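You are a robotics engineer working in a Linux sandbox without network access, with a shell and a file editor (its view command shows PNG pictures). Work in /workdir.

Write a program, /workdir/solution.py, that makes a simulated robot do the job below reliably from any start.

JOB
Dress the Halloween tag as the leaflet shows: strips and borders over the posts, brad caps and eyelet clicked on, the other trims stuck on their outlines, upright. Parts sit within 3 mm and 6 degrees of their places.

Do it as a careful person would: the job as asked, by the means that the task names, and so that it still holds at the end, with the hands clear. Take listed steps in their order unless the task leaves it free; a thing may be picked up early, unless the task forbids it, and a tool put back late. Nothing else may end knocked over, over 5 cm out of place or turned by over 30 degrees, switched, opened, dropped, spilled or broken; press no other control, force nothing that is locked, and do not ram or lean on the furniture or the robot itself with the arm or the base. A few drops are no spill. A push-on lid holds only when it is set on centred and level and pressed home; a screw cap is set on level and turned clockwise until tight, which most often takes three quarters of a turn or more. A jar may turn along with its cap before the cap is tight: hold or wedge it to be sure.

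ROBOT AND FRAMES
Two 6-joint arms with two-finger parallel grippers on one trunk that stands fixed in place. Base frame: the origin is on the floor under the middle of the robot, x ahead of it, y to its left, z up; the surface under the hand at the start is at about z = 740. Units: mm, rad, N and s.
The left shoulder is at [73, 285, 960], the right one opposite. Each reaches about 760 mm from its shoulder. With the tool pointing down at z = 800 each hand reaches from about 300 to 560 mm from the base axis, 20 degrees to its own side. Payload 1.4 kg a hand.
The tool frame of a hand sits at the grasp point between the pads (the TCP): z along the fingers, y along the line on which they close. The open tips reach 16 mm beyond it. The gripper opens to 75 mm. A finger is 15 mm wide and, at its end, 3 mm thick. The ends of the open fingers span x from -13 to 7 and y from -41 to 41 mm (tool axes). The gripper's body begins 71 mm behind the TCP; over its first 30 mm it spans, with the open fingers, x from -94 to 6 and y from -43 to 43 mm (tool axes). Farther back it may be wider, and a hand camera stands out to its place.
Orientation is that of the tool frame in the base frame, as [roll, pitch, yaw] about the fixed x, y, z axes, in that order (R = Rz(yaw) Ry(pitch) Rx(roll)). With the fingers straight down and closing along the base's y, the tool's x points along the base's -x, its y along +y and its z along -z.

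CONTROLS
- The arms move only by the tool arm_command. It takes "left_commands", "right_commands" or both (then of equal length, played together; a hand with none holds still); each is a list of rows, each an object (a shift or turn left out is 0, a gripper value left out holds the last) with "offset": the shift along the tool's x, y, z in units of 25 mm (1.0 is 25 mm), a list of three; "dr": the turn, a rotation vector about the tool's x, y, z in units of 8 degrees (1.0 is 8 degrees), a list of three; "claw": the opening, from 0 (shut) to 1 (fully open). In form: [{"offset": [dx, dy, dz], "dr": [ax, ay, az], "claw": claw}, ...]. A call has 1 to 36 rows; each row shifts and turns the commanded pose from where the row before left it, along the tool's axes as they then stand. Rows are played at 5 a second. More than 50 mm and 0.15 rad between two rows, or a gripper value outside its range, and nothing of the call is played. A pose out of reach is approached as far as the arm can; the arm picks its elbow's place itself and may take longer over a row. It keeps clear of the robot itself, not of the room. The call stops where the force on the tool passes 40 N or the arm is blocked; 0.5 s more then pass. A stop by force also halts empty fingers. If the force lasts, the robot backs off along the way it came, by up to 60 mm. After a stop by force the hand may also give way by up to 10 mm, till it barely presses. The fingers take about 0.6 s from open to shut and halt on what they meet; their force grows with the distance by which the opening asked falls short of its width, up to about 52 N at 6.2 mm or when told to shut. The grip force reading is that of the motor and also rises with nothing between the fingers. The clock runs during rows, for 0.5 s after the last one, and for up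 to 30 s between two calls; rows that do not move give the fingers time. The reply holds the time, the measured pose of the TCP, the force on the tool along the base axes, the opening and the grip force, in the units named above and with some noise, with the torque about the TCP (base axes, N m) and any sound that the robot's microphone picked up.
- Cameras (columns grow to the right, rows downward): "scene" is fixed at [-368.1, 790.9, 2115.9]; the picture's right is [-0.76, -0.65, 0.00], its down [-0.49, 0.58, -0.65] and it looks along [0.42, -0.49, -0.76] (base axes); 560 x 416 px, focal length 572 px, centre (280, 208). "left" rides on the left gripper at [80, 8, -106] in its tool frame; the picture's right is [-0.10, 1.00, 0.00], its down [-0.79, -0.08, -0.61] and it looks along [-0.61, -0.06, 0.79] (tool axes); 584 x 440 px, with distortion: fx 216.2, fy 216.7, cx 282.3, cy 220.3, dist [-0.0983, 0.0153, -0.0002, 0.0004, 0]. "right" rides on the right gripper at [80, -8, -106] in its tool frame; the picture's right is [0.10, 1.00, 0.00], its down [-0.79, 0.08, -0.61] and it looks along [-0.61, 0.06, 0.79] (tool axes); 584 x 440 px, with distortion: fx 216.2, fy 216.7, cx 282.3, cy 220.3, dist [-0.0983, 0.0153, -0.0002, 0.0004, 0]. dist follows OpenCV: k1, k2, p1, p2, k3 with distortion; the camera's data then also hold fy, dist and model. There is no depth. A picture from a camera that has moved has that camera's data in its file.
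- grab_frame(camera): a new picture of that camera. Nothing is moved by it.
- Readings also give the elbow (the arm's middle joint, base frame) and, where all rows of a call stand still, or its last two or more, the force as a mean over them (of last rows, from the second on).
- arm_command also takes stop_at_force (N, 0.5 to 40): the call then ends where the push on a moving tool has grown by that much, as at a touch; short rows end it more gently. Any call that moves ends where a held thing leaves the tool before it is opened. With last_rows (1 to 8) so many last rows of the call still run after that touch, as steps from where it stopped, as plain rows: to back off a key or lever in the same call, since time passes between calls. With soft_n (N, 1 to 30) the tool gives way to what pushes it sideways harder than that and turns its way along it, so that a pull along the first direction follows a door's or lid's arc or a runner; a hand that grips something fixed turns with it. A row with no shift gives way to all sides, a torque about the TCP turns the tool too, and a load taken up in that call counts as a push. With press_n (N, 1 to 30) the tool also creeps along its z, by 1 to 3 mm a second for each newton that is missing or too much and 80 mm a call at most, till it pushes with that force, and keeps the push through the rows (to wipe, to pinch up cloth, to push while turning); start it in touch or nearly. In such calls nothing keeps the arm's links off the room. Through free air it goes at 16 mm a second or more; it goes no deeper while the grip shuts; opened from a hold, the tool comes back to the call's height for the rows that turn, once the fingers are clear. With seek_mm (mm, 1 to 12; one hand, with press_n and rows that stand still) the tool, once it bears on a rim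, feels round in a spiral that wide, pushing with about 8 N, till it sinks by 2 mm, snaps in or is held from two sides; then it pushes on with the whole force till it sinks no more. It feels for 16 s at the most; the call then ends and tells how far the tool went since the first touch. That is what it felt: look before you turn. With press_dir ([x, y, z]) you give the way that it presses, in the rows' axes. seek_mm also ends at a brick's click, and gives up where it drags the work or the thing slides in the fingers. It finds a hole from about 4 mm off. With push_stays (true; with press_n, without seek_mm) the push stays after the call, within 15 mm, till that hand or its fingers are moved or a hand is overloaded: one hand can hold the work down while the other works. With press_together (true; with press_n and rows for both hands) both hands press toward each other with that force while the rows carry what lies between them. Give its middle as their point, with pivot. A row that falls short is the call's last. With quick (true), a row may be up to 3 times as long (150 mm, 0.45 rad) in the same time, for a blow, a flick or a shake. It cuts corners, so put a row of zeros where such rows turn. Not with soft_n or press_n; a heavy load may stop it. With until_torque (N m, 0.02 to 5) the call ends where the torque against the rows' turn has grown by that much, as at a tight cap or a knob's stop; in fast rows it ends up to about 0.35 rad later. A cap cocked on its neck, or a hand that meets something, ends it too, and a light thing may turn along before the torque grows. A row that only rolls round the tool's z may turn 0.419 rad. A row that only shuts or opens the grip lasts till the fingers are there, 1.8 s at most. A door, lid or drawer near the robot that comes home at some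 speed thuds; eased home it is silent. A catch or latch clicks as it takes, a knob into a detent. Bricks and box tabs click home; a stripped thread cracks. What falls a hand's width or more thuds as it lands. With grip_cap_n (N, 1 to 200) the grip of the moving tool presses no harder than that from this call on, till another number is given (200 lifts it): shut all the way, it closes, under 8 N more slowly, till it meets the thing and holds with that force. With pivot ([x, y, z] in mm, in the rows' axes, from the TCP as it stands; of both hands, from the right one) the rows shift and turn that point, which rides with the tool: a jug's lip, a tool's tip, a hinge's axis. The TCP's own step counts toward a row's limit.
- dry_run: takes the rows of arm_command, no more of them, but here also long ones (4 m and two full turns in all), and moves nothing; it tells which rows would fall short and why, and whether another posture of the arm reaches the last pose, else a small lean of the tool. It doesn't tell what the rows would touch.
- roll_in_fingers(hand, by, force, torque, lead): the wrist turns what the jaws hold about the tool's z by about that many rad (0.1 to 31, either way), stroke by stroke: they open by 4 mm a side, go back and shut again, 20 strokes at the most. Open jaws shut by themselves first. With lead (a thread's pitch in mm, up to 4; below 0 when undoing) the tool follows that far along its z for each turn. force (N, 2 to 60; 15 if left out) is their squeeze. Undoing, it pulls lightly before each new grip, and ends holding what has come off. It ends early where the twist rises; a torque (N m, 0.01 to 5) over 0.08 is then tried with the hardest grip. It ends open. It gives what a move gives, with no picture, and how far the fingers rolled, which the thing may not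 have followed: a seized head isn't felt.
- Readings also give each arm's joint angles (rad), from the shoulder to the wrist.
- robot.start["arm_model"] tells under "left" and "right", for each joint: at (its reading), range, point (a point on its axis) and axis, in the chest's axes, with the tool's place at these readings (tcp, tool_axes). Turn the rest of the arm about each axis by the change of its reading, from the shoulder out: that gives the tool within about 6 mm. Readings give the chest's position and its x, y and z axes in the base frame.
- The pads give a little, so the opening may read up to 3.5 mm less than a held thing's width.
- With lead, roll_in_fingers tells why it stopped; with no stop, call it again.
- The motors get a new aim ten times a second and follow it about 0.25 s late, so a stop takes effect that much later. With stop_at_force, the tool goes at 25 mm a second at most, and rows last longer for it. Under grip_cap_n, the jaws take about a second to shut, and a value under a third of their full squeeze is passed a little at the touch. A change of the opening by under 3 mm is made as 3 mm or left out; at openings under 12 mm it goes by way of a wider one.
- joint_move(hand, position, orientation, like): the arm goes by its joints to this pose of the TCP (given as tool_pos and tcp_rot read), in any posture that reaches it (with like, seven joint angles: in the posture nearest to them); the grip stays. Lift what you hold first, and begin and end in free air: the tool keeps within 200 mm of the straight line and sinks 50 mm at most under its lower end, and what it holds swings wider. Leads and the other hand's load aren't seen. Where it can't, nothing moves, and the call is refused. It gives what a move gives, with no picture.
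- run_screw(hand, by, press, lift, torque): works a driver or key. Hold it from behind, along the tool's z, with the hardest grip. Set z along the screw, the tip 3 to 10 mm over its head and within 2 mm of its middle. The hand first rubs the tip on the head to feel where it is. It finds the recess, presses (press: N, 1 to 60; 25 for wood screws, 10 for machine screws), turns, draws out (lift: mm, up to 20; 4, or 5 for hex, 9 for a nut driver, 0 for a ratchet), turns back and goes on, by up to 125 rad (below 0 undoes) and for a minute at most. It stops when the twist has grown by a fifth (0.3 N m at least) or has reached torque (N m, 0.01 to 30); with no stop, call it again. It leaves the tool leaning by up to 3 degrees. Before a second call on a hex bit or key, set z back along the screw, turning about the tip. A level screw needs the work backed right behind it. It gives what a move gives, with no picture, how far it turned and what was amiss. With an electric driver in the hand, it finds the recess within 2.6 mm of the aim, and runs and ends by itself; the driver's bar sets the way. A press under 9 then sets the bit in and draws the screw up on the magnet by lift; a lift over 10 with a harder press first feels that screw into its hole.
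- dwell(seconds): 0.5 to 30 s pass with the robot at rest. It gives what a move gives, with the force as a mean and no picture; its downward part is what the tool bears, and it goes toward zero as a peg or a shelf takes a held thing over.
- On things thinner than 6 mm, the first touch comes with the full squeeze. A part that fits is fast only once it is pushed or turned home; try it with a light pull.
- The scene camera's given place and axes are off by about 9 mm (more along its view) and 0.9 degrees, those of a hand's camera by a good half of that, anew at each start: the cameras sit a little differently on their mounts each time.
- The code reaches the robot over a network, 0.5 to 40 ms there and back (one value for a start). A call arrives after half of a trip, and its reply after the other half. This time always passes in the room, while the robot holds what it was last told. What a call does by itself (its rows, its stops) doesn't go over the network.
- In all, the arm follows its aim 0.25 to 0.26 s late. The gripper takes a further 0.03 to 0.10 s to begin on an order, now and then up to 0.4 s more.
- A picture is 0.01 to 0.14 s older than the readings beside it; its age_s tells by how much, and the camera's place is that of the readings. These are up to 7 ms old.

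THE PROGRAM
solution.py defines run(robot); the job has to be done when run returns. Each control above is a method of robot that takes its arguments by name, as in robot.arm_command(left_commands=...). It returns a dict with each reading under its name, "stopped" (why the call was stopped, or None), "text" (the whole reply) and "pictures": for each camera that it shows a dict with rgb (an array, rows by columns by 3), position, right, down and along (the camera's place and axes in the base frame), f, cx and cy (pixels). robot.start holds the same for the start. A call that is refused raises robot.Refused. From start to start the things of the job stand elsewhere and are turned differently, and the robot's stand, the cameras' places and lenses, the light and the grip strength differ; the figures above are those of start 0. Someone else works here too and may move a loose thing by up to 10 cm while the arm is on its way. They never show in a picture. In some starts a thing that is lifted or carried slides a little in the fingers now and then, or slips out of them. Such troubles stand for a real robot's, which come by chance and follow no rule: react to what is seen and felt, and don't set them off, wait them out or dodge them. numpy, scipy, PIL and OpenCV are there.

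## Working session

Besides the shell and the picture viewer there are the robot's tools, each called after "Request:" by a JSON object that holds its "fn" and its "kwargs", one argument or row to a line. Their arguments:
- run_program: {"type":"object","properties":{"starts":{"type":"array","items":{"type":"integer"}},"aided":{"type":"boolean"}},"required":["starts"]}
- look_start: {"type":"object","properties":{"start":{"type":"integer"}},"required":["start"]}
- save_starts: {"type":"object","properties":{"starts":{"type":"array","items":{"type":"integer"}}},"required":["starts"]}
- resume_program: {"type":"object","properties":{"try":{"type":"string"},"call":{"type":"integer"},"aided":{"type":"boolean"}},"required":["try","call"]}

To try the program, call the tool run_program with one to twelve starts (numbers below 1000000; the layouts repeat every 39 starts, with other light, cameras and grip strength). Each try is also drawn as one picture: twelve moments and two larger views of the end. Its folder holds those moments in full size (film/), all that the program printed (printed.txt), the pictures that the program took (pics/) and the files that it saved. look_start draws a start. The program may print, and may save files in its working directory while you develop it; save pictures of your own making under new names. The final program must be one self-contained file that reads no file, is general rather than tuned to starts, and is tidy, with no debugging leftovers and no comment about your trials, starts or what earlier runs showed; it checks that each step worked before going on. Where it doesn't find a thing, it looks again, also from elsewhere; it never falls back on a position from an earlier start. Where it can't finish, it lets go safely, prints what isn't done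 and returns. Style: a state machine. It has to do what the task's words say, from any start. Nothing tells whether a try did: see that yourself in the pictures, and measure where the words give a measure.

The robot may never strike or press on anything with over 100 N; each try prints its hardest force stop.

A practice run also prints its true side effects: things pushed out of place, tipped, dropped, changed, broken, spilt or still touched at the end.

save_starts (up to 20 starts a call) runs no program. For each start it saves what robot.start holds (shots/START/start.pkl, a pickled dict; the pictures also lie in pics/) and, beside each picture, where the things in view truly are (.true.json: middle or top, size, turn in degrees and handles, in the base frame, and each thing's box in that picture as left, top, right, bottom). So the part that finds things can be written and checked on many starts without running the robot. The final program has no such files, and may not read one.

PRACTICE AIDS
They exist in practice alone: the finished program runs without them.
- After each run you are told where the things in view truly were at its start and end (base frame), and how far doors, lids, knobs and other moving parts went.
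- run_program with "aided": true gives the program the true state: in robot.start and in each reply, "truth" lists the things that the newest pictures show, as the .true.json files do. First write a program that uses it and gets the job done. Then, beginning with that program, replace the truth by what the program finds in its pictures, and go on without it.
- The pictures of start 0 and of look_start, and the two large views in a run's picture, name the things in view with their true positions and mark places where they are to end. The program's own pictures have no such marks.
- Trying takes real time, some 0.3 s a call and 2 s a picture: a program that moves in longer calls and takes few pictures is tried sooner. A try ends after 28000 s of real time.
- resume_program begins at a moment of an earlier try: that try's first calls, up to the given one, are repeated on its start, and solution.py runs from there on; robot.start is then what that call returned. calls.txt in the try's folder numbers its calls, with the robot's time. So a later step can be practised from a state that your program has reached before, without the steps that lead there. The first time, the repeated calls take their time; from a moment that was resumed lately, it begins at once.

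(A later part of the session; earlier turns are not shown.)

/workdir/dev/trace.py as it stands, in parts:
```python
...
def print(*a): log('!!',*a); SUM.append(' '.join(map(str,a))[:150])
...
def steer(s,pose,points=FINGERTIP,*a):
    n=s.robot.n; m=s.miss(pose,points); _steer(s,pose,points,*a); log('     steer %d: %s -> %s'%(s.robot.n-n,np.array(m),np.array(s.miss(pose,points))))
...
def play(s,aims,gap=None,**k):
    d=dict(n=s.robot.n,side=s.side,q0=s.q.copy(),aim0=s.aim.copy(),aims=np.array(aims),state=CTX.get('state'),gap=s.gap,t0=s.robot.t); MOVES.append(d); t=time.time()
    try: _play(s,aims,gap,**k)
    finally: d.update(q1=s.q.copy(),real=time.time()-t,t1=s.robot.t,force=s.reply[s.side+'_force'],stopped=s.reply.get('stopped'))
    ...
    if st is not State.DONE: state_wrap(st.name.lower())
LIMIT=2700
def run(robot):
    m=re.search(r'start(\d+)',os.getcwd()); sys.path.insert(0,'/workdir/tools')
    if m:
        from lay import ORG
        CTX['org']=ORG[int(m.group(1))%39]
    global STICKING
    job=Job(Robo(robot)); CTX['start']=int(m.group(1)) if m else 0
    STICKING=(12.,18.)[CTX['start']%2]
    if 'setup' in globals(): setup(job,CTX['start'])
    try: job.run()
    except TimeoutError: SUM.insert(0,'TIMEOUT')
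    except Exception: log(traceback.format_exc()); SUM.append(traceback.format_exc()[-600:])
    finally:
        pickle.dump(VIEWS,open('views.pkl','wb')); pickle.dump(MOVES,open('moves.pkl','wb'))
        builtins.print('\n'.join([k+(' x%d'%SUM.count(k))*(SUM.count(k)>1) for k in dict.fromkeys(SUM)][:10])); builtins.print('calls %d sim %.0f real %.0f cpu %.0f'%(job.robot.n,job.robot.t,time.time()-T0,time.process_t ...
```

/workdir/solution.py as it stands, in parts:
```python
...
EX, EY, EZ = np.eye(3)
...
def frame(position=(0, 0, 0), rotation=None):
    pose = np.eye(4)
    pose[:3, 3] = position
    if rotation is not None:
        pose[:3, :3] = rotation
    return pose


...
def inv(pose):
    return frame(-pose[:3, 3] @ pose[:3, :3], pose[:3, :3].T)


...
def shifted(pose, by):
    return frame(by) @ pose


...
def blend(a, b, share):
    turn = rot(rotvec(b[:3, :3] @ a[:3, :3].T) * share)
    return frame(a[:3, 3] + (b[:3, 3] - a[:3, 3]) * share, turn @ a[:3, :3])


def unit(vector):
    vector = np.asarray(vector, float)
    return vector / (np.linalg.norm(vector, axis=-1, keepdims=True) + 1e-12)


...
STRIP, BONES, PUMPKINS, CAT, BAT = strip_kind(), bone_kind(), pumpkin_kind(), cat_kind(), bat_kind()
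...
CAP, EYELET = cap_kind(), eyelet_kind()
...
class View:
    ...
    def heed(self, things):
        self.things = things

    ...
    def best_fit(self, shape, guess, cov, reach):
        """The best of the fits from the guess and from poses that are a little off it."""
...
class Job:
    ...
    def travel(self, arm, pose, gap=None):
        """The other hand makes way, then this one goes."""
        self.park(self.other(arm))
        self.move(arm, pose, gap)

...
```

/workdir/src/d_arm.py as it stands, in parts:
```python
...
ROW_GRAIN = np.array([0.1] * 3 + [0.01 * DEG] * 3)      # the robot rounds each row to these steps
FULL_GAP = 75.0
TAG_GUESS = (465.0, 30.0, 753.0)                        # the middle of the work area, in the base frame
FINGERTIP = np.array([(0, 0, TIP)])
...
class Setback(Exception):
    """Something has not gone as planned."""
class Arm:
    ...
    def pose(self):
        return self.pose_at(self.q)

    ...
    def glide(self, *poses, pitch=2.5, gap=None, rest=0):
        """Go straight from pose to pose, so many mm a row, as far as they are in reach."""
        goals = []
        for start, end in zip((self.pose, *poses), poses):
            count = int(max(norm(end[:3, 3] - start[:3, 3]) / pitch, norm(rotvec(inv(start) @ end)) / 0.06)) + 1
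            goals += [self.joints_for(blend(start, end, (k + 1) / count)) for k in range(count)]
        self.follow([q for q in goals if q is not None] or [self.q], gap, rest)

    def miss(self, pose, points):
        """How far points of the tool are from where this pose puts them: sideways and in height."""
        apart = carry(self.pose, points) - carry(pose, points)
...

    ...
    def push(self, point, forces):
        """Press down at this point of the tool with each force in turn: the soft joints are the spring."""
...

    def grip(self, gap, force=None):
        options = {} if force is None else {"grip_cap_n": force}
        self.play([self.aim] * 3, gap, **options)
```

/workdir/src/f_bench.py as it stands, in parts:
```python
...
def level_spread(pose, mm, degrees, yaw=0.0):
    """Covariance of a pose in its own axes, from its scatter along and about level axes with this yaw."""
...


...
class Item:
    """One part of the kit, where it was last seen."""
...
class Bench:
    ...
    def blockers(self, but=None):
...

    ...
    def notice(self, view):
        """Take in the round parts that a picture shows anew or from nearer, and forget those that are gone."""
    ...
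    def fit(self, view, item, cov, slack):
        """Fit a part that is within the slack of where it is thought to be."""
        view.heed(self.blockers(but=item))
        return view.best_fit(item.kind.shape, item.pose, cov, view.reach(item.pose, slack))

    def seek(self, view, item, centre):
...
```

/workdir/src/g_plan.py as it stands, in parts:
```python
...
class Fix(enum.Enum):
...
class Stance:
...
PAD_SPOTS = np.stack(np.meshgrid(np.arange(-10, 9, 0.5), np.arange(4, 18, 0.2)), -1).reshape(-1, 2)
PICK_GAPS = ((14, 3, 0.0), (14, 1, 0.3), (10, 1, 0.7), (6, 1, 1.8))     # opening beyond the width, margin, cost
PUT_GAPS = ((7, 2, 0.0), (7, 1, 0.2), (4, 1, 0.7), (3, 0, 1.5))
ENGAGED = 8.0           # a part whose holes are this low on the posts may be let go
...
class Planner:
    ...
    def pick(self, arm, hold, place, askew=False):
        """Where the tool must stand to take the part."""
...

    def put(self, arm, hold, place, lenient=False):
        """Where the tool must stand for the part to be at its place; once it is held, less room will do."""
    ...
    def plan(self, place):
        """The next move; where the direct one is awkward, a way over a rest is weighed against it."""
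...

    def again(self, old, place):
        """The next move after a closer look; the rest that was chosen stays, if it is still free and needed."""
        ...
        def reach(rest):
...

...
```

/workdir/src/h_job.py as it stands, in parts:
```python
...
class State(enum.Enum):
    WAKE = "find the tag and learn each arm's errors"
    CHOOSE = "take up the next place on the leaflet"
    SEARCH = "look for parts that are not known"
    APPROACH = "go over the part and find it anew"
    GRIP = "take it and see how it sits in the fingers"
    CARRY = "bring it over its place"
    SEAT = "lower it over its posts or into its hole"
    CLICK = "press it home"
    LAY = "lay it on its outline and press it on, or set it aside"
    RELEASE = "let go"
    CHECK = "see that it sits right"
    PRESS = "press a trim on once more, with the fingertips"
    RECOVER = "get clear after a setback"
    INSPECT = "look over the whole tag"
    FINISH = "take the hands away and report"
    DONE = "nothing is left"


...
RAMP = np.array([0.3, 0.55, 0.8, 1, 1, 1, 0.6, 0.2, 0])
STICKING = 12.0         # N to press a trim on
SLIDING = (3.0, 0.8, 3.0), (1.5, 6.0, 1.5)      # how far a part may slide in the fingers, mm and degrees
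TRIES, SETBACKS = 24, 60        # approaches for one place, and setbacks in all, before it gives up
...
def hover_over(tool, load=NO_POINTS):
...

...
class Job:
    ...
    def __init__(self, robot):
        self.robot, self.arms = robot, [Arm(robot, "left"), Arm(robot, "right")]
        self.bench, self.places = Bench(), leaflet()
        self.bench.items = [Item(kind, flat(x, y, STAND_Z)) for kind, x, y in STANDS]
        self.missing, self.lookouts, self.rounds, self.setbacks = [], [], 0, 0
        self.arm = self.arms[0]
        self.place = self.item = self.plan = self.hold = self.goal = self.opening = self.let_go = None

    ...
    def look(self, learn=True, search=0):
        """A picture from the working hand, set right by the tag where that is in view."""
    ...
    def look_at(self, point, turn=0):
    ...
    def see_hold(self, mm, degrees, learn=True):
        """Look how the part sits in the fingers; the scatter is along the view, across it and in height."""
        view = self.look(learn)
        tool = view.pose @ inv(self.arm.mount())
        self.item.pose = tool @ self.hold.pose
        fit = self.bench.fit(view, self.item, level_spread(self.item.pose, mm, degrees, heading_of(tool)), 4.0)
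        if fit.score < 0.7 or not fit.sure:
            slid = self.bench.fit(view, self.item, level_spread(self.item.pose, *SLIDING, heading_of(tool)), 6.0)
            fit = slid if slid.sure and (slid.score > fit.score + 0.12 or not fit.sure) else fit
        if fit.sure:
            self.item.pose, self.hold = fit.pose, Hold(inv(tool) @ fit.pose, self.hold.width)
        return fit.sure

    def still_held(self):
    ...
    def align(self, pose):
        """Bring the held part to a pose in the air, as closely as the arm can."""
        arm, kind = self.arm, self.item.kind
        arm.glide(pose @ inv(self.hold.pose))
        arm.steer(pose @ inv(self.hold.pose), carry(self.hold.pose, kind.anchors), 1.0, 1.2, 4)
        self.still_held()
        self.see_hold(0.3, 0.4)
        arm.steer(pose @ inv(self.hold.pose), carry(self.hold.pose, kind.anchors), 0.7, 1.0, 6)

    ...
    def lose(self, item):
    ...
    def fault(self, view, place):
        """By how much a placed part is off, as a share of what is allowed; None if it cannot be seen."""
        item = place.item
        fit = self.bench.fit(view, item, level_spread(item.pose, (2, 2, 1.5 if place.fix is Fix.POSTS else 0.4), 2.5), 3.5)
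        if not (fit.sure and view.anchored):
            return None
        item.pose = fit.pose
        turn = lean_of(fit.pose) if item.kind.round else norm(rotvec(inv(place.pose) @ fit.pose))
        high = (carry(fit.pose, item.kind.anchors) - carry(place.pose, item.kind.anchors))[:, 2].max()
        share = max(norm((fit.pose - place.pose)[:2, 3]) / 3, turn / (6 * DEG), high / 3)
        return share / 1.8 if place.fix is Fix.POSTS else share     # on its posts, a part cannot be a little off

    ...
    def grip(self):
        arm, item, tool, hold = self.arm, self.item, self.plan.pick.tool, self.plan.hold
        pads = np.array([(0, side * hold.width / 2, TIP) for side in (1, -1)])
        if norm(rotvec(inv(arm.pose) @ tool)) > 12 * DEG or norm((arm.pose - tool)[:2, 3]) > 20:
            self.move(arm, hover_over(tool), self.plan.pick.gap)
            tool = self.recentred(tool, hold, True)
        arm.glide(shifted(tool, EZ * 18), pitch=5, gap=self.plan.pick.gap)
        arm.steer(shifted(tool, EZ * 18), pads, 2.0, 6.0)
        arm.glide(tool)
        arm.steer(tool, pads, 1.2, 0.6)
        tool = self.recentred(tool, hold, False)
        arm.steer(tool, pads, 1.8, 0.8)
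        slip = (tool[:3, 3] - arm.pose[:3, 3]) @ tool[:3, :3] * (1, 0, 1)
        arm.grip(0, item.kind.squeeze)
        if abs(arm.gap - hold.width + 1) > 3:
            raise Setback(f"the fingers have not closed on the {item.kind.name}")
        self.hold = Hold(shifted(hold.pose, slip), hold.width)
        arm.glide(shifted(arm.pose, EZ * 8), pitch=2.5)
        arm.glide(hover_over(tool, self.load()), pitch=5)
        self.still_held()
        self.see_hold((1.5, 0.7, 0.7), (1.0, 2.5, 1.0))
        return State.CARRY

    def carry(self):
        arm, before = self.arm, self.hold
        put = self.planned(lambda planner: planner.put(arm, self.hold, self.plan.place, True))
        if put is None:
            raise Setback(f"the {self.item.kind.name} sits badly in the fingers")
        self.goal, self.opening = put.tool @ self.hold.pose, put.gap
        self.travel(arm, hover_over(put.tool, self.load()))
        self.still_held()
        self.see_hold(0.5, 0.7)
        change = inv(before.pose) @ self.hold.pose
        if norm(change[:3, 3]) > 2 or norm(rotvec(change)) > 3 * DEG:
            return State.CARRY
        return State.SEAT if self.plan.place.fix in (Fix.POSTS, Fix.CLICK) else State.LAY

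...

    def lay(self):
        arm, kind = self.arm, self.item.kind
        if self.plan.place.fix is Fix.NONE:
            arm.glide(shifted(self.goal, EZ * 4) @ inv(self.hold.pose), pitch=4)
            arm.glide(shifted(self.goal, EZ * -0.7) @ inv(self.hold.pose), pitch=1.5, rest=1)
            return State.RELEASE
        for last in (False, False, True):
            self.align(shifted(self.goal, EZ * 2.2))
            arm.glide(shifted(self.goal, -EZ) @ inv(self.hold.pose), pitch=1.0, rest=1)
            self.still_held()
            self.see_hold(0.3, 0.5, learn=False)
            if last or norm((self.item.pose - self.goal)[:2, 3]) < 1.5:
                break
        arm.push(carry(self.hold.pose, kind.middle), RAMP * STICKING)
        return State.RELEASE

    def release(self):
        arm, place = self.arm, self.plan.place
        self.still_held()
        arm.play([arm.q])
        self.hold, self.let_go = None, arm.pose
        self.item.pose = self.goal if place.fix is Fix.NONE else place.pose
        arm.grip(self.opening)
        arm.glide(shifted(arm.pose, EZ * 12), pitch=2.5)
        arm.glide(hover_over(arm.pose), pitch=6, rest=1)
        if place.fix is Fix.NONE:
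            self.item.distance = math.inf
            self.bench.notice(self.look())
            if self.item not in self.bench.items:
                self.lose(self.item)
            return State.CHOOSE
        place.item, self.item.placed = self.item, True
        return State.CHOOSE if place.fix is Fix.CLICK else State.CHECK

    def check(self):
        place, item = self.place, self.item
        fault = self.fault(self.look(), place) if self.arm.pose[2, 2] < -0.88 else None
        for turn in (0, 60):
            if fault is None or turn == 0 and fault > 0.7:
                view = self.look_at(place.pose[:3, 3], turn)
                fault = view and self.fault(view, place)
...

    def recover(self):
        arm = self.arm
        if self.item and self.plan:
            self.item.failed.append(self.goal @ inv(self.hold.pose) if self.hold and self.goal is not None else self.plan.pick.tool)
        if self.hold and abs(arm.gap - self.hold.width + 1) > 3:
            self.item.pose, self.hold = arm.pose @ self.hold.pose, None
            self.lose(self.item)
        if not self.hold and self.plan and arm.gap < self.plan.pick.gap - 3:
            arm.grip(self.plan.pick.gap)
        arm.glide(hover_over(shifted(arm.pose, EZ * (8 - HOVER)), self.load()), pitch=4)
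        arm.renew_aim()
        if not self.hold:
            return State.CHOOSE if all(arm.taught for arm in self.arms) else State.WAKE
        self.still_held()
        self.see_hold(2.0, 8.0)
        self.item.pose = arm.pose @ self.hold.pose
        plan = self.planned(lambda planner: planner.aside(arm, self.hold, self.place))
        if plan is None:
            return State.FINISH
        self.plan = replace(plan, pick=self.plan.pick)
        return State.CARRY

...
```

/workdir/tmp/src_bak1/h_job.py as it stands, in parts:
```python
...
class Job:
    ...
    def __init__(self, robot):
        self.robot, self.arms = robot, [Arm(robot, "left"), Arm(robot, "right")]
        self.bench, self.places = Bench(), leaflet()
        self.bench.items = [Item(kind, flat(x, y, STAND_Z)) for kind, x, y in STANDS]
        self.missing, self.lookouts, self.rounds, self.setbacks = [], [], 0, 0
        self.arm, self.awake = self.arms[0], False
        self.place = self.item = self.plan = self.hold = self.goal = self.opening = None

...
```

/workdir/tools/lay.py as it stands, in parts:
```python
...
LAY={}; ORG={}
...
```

```bash
cd /workdir && rm -rf tmp/src_bak2 && cp -r src tmp/src_bak2 && python - <<'EOF'
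import re
def sub(f,a,b,n=1):
    s=open(f).read(); assert s.count(a)==n,(f,a,s.count(a)); open(f,'w').write(s.replace(a,b))
H='src/h_job.py'
s=open(H).read()
a=s.index('    def lay(self):'); b=s.index('    def recover(self):')
s=s[:a]+'''    def lay(self):
        arm, back = self.arm, inv(self.hold.pose)
        arm.glide(shifted(self.goal, EZ * 6) @ back, pitch=4)
        arm.steer(shifted(self.goal, EZ * 6) @ back, carry(self.hold.pose, self.item.kind.anchors), 2.0, 2.5)
        if self.plan.place.fix is Fix.NONE:
            arm.glide(shifted(self.goal, EZ * -0.7) @ back, pitch=1.5, rest=1)
        else:
            self.align(shifted(self.goal, EZ * 1.2))
        return State.RELEASE

    def release(self):
        arm, item, place = self.arm, self.item, self.plan.place
        self.still_held()
        if place.fix is not Fix.GLUE:
            arm.play([arm.q])
        hold, self.hold = self.hold, None
        item.pose = self.goal if place.fix is Fix.NONE else place.pose
        arm.grip(self.opening)
        if place.fix is Fix.GLUE and 0.45 + 0.05 * place.tries < (self.fault(self.look(), place) or 0) and place.tries < TRIES / 4:
            place.tries += 1
            tool = shifted(arm.pose, item.pose[:3, 3] - carry(arm.pose, hold.pose[:3, 3]))
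            self.plan = replace(self.plan, hold=hold, pick=Stance(0, tool, self.opening))
            return State.GRIP
        arm.glide(shifted(arm.pose, EZ * 8), hover_over(arm.pose), pitch=3.5)
        if place.fix is Fix.NONE:
            item.distance = math.inf
            self.bench.notice(self.look())
            if item not in self.bench.items:
                self.lose(item)
            return State.CHOOSE
        place.item, item.placed = item, True
        return {Fix.POSTS: State.CHECK, Fix.CLICK: State.CHOOSE, Fix.GLUE: State.PRESS}[place.fix]

    def press(self):
        arm, item, turn = self.arm, self.item, self.arm.pose[:3, :3]
        self.place.item, item.placed = None, False
        if (self.fault(self.look(), self.place) or 0) > 0.85:
            print(f"The {item.kind.name} is off its outline; taking it again.")
            return State.CHOOSE
        tip = FINGERTIP[0] + EX * 5.5 * np.clip(-turn[2, 0] / 0.1, -1, 1)
        tool = frame(carry(item.pose, EZ * item.kind.height) - turn @ tip, turn)
        arm.grip(0, FREE_GRIP)
        if arm.gap > 3:
            raise Setback("the fingers do not shut")
        arm.glide(shifted(tool, EZ * 5), pitch=4)
        arm.steer(shifted(tool, EZ * 5), tip[None], 0.2 * np.ptp(item.kind.outline, axis=0).min(), 5.0)
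        arm.glide(shifted(tool, -1.5 * EZ), pitch=2.5)
        arm.push(tip, RAMP * STICKING)
        if abs(arm.miss(tool, tip[None])[1]) > 3.5:
            raise Setback(f"the fingertips have not met the {item.kind.name}")
        arm.glide(shifted(arm.pose, EZ * 4), hover_over(tool), pitch=4)
        arm.grip(FULL_GAP)
        self.place.item, item.placed = item, True
        return State.CHECK

    def check(self):
        place, item = self.place, self.item
        fault = self.fault(self.look(), place) if self.arm.pose[2, 2] < -0.88 else None
        for turn in (0, 60):
            if fault is None or turn == 0 and fault > 0.7:
                view = self.look_at(place.pose[:3, 3], turn)
                fault = view and self.fault(view, place)
        if fault is None or fault > 0.85:
            print(f"The {item.kind.name} is not right; taking it again.")
            place.item, item.placed = None, False
        elif item.kind is CAT:
            for later in self.places:
                later.pose = blend(later.pose, item.pose @ inv(place.pose) @ later.pose, 0.5 * (later.kind is BAT))
        return State.CHOOSE

'''+s[b:]
open(H,'w').write(s)
sub(H,'''    LAY = "lay it on its outline and press it on, or set it aside"
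    RELEASE = "let go"
    CHECK = "see that it sits right"
    PRESS = "press a trim on once more, with the fingertips"
''','''    LAY = "lay it on its outline, or set it aside"
    RELEASE = "let go, and take a trim up again if it lies a little off"
    PRESS = "stick the trim on, with the fingertips"
    CHECK = "see that it sits right"
''')
sub(H,"STICKING = 12.0 ","STICKING = 10.0 ")
sub(H,"self.opening = self.let_go = None","self.opening = None")
sub(H,'''        fit = self.bench.fit(view, item, level_spread(item.pose, (2, 2, 1.5 if place.fix is Fix.POSTS else 0.4), 2.5), 3.5)
''','''        scatter = ((2, 2, 1.5), 2.5) if place.fix is Fix.POSTS else ((2, 2, 0.3), (0.6, 0.6, 3))
        fit = self.bench.fit(view, item, level_spread(item.pose, *scatter), 3.5)
''')
sub(H,"slid.score > fit.score + 0.12","slid.score > fit.score + 0.17")
sub(H,"carry(self.hold.pose, kind.anchors), 0.7, 1.0, 6)","carry(self.hold.pose, kind.anchors), 0.7, 1.0, 8)")
sub(H,'''        arm.glide(shifted(tool, EZ * 18), pitch=5, gap=self.plan.pick.gap)
        arm.steer(shifted(tool, EZ * 18), pads, 2.0, 6.0)
        arm.glide(tool)
''','''        if (arm.pose - tool)[2, 3] > 8:
            arm.glide(shifted(tool, EZ * 18), pitch=5, gap=self.plan.pick.gap)
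            arm.steer(shifted(tool, EZ * 18), pads, 2.0, 6.0)
            arm.glide(tool)
''')
sub(H,"self.goal, self.opening = put.tool @ self.hold.pose, put.gap\n",
"""self.goal, self.opening = put.tool @ self.hold.pose, put.gap
        self.opening += 5 * (self.item.kind is CAT)       # a finger may rest against the bone border, which is fast by then
""")
D='src/d_arm.py'
sub(D,"FULL_GAP = 75.0\n","FULL_GAP, FREE_GRIP = 75.0, 200                         # the widest opening; the force that lifts the grip's limit\n")
sub(D,"self.play([self.aim] * 3, gap, **options)","self.play([self.aim] * (1 if gap or force == FREE_GRIP else 3), gap, **options)")
sub('src/f_bench.py','''        """Fit a part that is within the slack of where it is thought to be."""
        view.heed(self.blockers(but=item))
        return view.best_fit(item.kind.shape, item.pose, cov, view.reach(item.pose, slack))
''','''        """Fit a part that is within the slack of where it is thought to be; a small one's size tells nothing of its distance."""
        view.heed(self.blockers(but=item))
        fit = view.best_fit(item.kind.shape, item.pose, cov, view.reach(item.pose, slack))
        if item.kind.radius < 25:
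            sight, turn = unit(carry(fit.pose, item.kind.middle) - view.pose[:3, 3]), item.pose[:3, :3]
            weight = turn @ np.linalg.solve(cov[:3, :3], sight @ turn)
            fit.pose = shifted(fit.pose, sight * (weight @ (item.pose - fit.pose)[:3, 3]) / (weight @ sight))
        return fit
''')
G='src/g_plan.py'
sub(G,"PICK_GAPS = ((14, 3, 0.0), (14, 1, 0.3), (10, 1, 0.7), (6, 1, 1.8))     #","PICK_GAPS = ((14, 3, 0.0), (14, 1, 0.3), (10, 1, 0.7), (6, 1, 1.8), (3, 0, 4.0))    #")
sub(G,"PUT_GAPS = ((7, 2, 0.0), (7, 1, 0.2),","PUT_GAPS = ((11, 2, 0.0), (7, 2, 0.05), (7, 1, 0.2),")
s=open('dev/trace.py').read()
s=s.replace("    global STICKING\n","").replace("    STICKING=(12.,18.)[CTX['start']%2]\n","").replace("LIMIT=2700","LIMIT=3800")
open('dev/trace.py','w').write(s)
open('dev/x4.py','w').write('''
LIMIT=1100
def fake(job,keep):
    for p in job.places:
        if not any(k in p.kind.name for k in keep) and (p.fix is Fix.POSTS or p.kind is CAP): job.bench.items.append(Item(p.kind,p.pose,0.0,True))
    job.places=[p for p in job.places if any(k in p.kind.name for k in keep)]
def setup(job,start): fake(job,('cat','bat','label','rosette','eyelet'))
''')
EOF
cat src/*.py dev/trace.py dev/x4.py > solution.py && python -c "import solution" && python - <<'EOF'
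import sys; sys.path.insert(0,'/workdir/tools')
from lay import ORG
print({n:tuple(int(x) for x in ORG[n][:2]) for n in range(39)})
EOF
```

```text
{0: (390, -15), 1: (490, -15), 2: (490, 85), 3: (540, 135), 4: (540, -15), 5: (490, 85), 6: (440, 35), 7: (490, -15), 8: (490, 35), 9: (540, -15), 10: (440, -65), 11: (440, -15), 12: (540, 85), 13: (490, 85), 14: (490, 35), 15: (390, 35), 16: (540, -65), 17: (390, 85), 18: (390, 85), 19: (390, -15), 20: (540, 135), 21: (440, -65), 22: (440, -15), 23: (440, 35), 24: (490, 35), 25: (540, -15), 26: (440, -15), 27: (440, -15), 28: (440, -15), 29: (490, -15), 30: (490, 35), 31: (490, 35), 32: (390, -15), 33: (390, -15), 34: (440, 35), 35: (490, 35), 36: (440, 135), 37: (490, -15), 38: (440, 85)}
```

```bash
cd /workdir && cat > tools/ed.py <<'EOF'
def sub(f,a,b,n=1):
    f={'a':'a_geometry','b':'b_kit','c':'c_vision','d':'d_arm','e':'e_room','f':'f_bench','g':'g_plan','h':'h_job'}.get(f) and '/workdir/src/%s.py'%{'a':'a_geometry','b':'b_kit','c':'c_vision','d':'d_arm','e':'e_room','f':'f_bench','g':'g_plan','h':'h_job'}[f] or f
    s=open(f).read(); assert s.count(a)==n,(f,a,s.count(a)); open(f,'w').write(s.replace(a,b))
EOF
PYTHONPATH=tools python - <<'EOF'
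from ed import sub
sub('h','''        if place.fix is Fix.GLUE and 0.45 + 0.05 * place.tries < (self.fault(self.look(), place) or 0) and place.tries < TRIES / 4:
            place.tries += 1
''','''        if place.fix is Fix.GLUE and self.allowances and (self.fault(self.look(), place) or 0) > self.allowances.pop(0):
''')
sub('h','''        self.place.tries += 1
        self.travel(old.arm''','''        self.place.tries += 1
        self.allowances = list(ALLOWANCES)
        self.travel(old.arm''')
sub('h',"self.missing, self.lookouts, self.rounds, self.setbacks = [], [], 0, 0","self.missing, self.lookouts, self.allowances, self.rounds, self.setbacks = [], [], [], 0, 0")
sub('h',"SLIDING = ","ALLOWANCES = (0.47, 0.53, 0.6, 0.7)     # the share of the tolerance that a trim may use up, laying after laying\nSLIDING = ")
EOF
cat src/*.py dev/trace.py dev/x4.py > solution.py && python -c "import solution"
```

```text
(no output)
```

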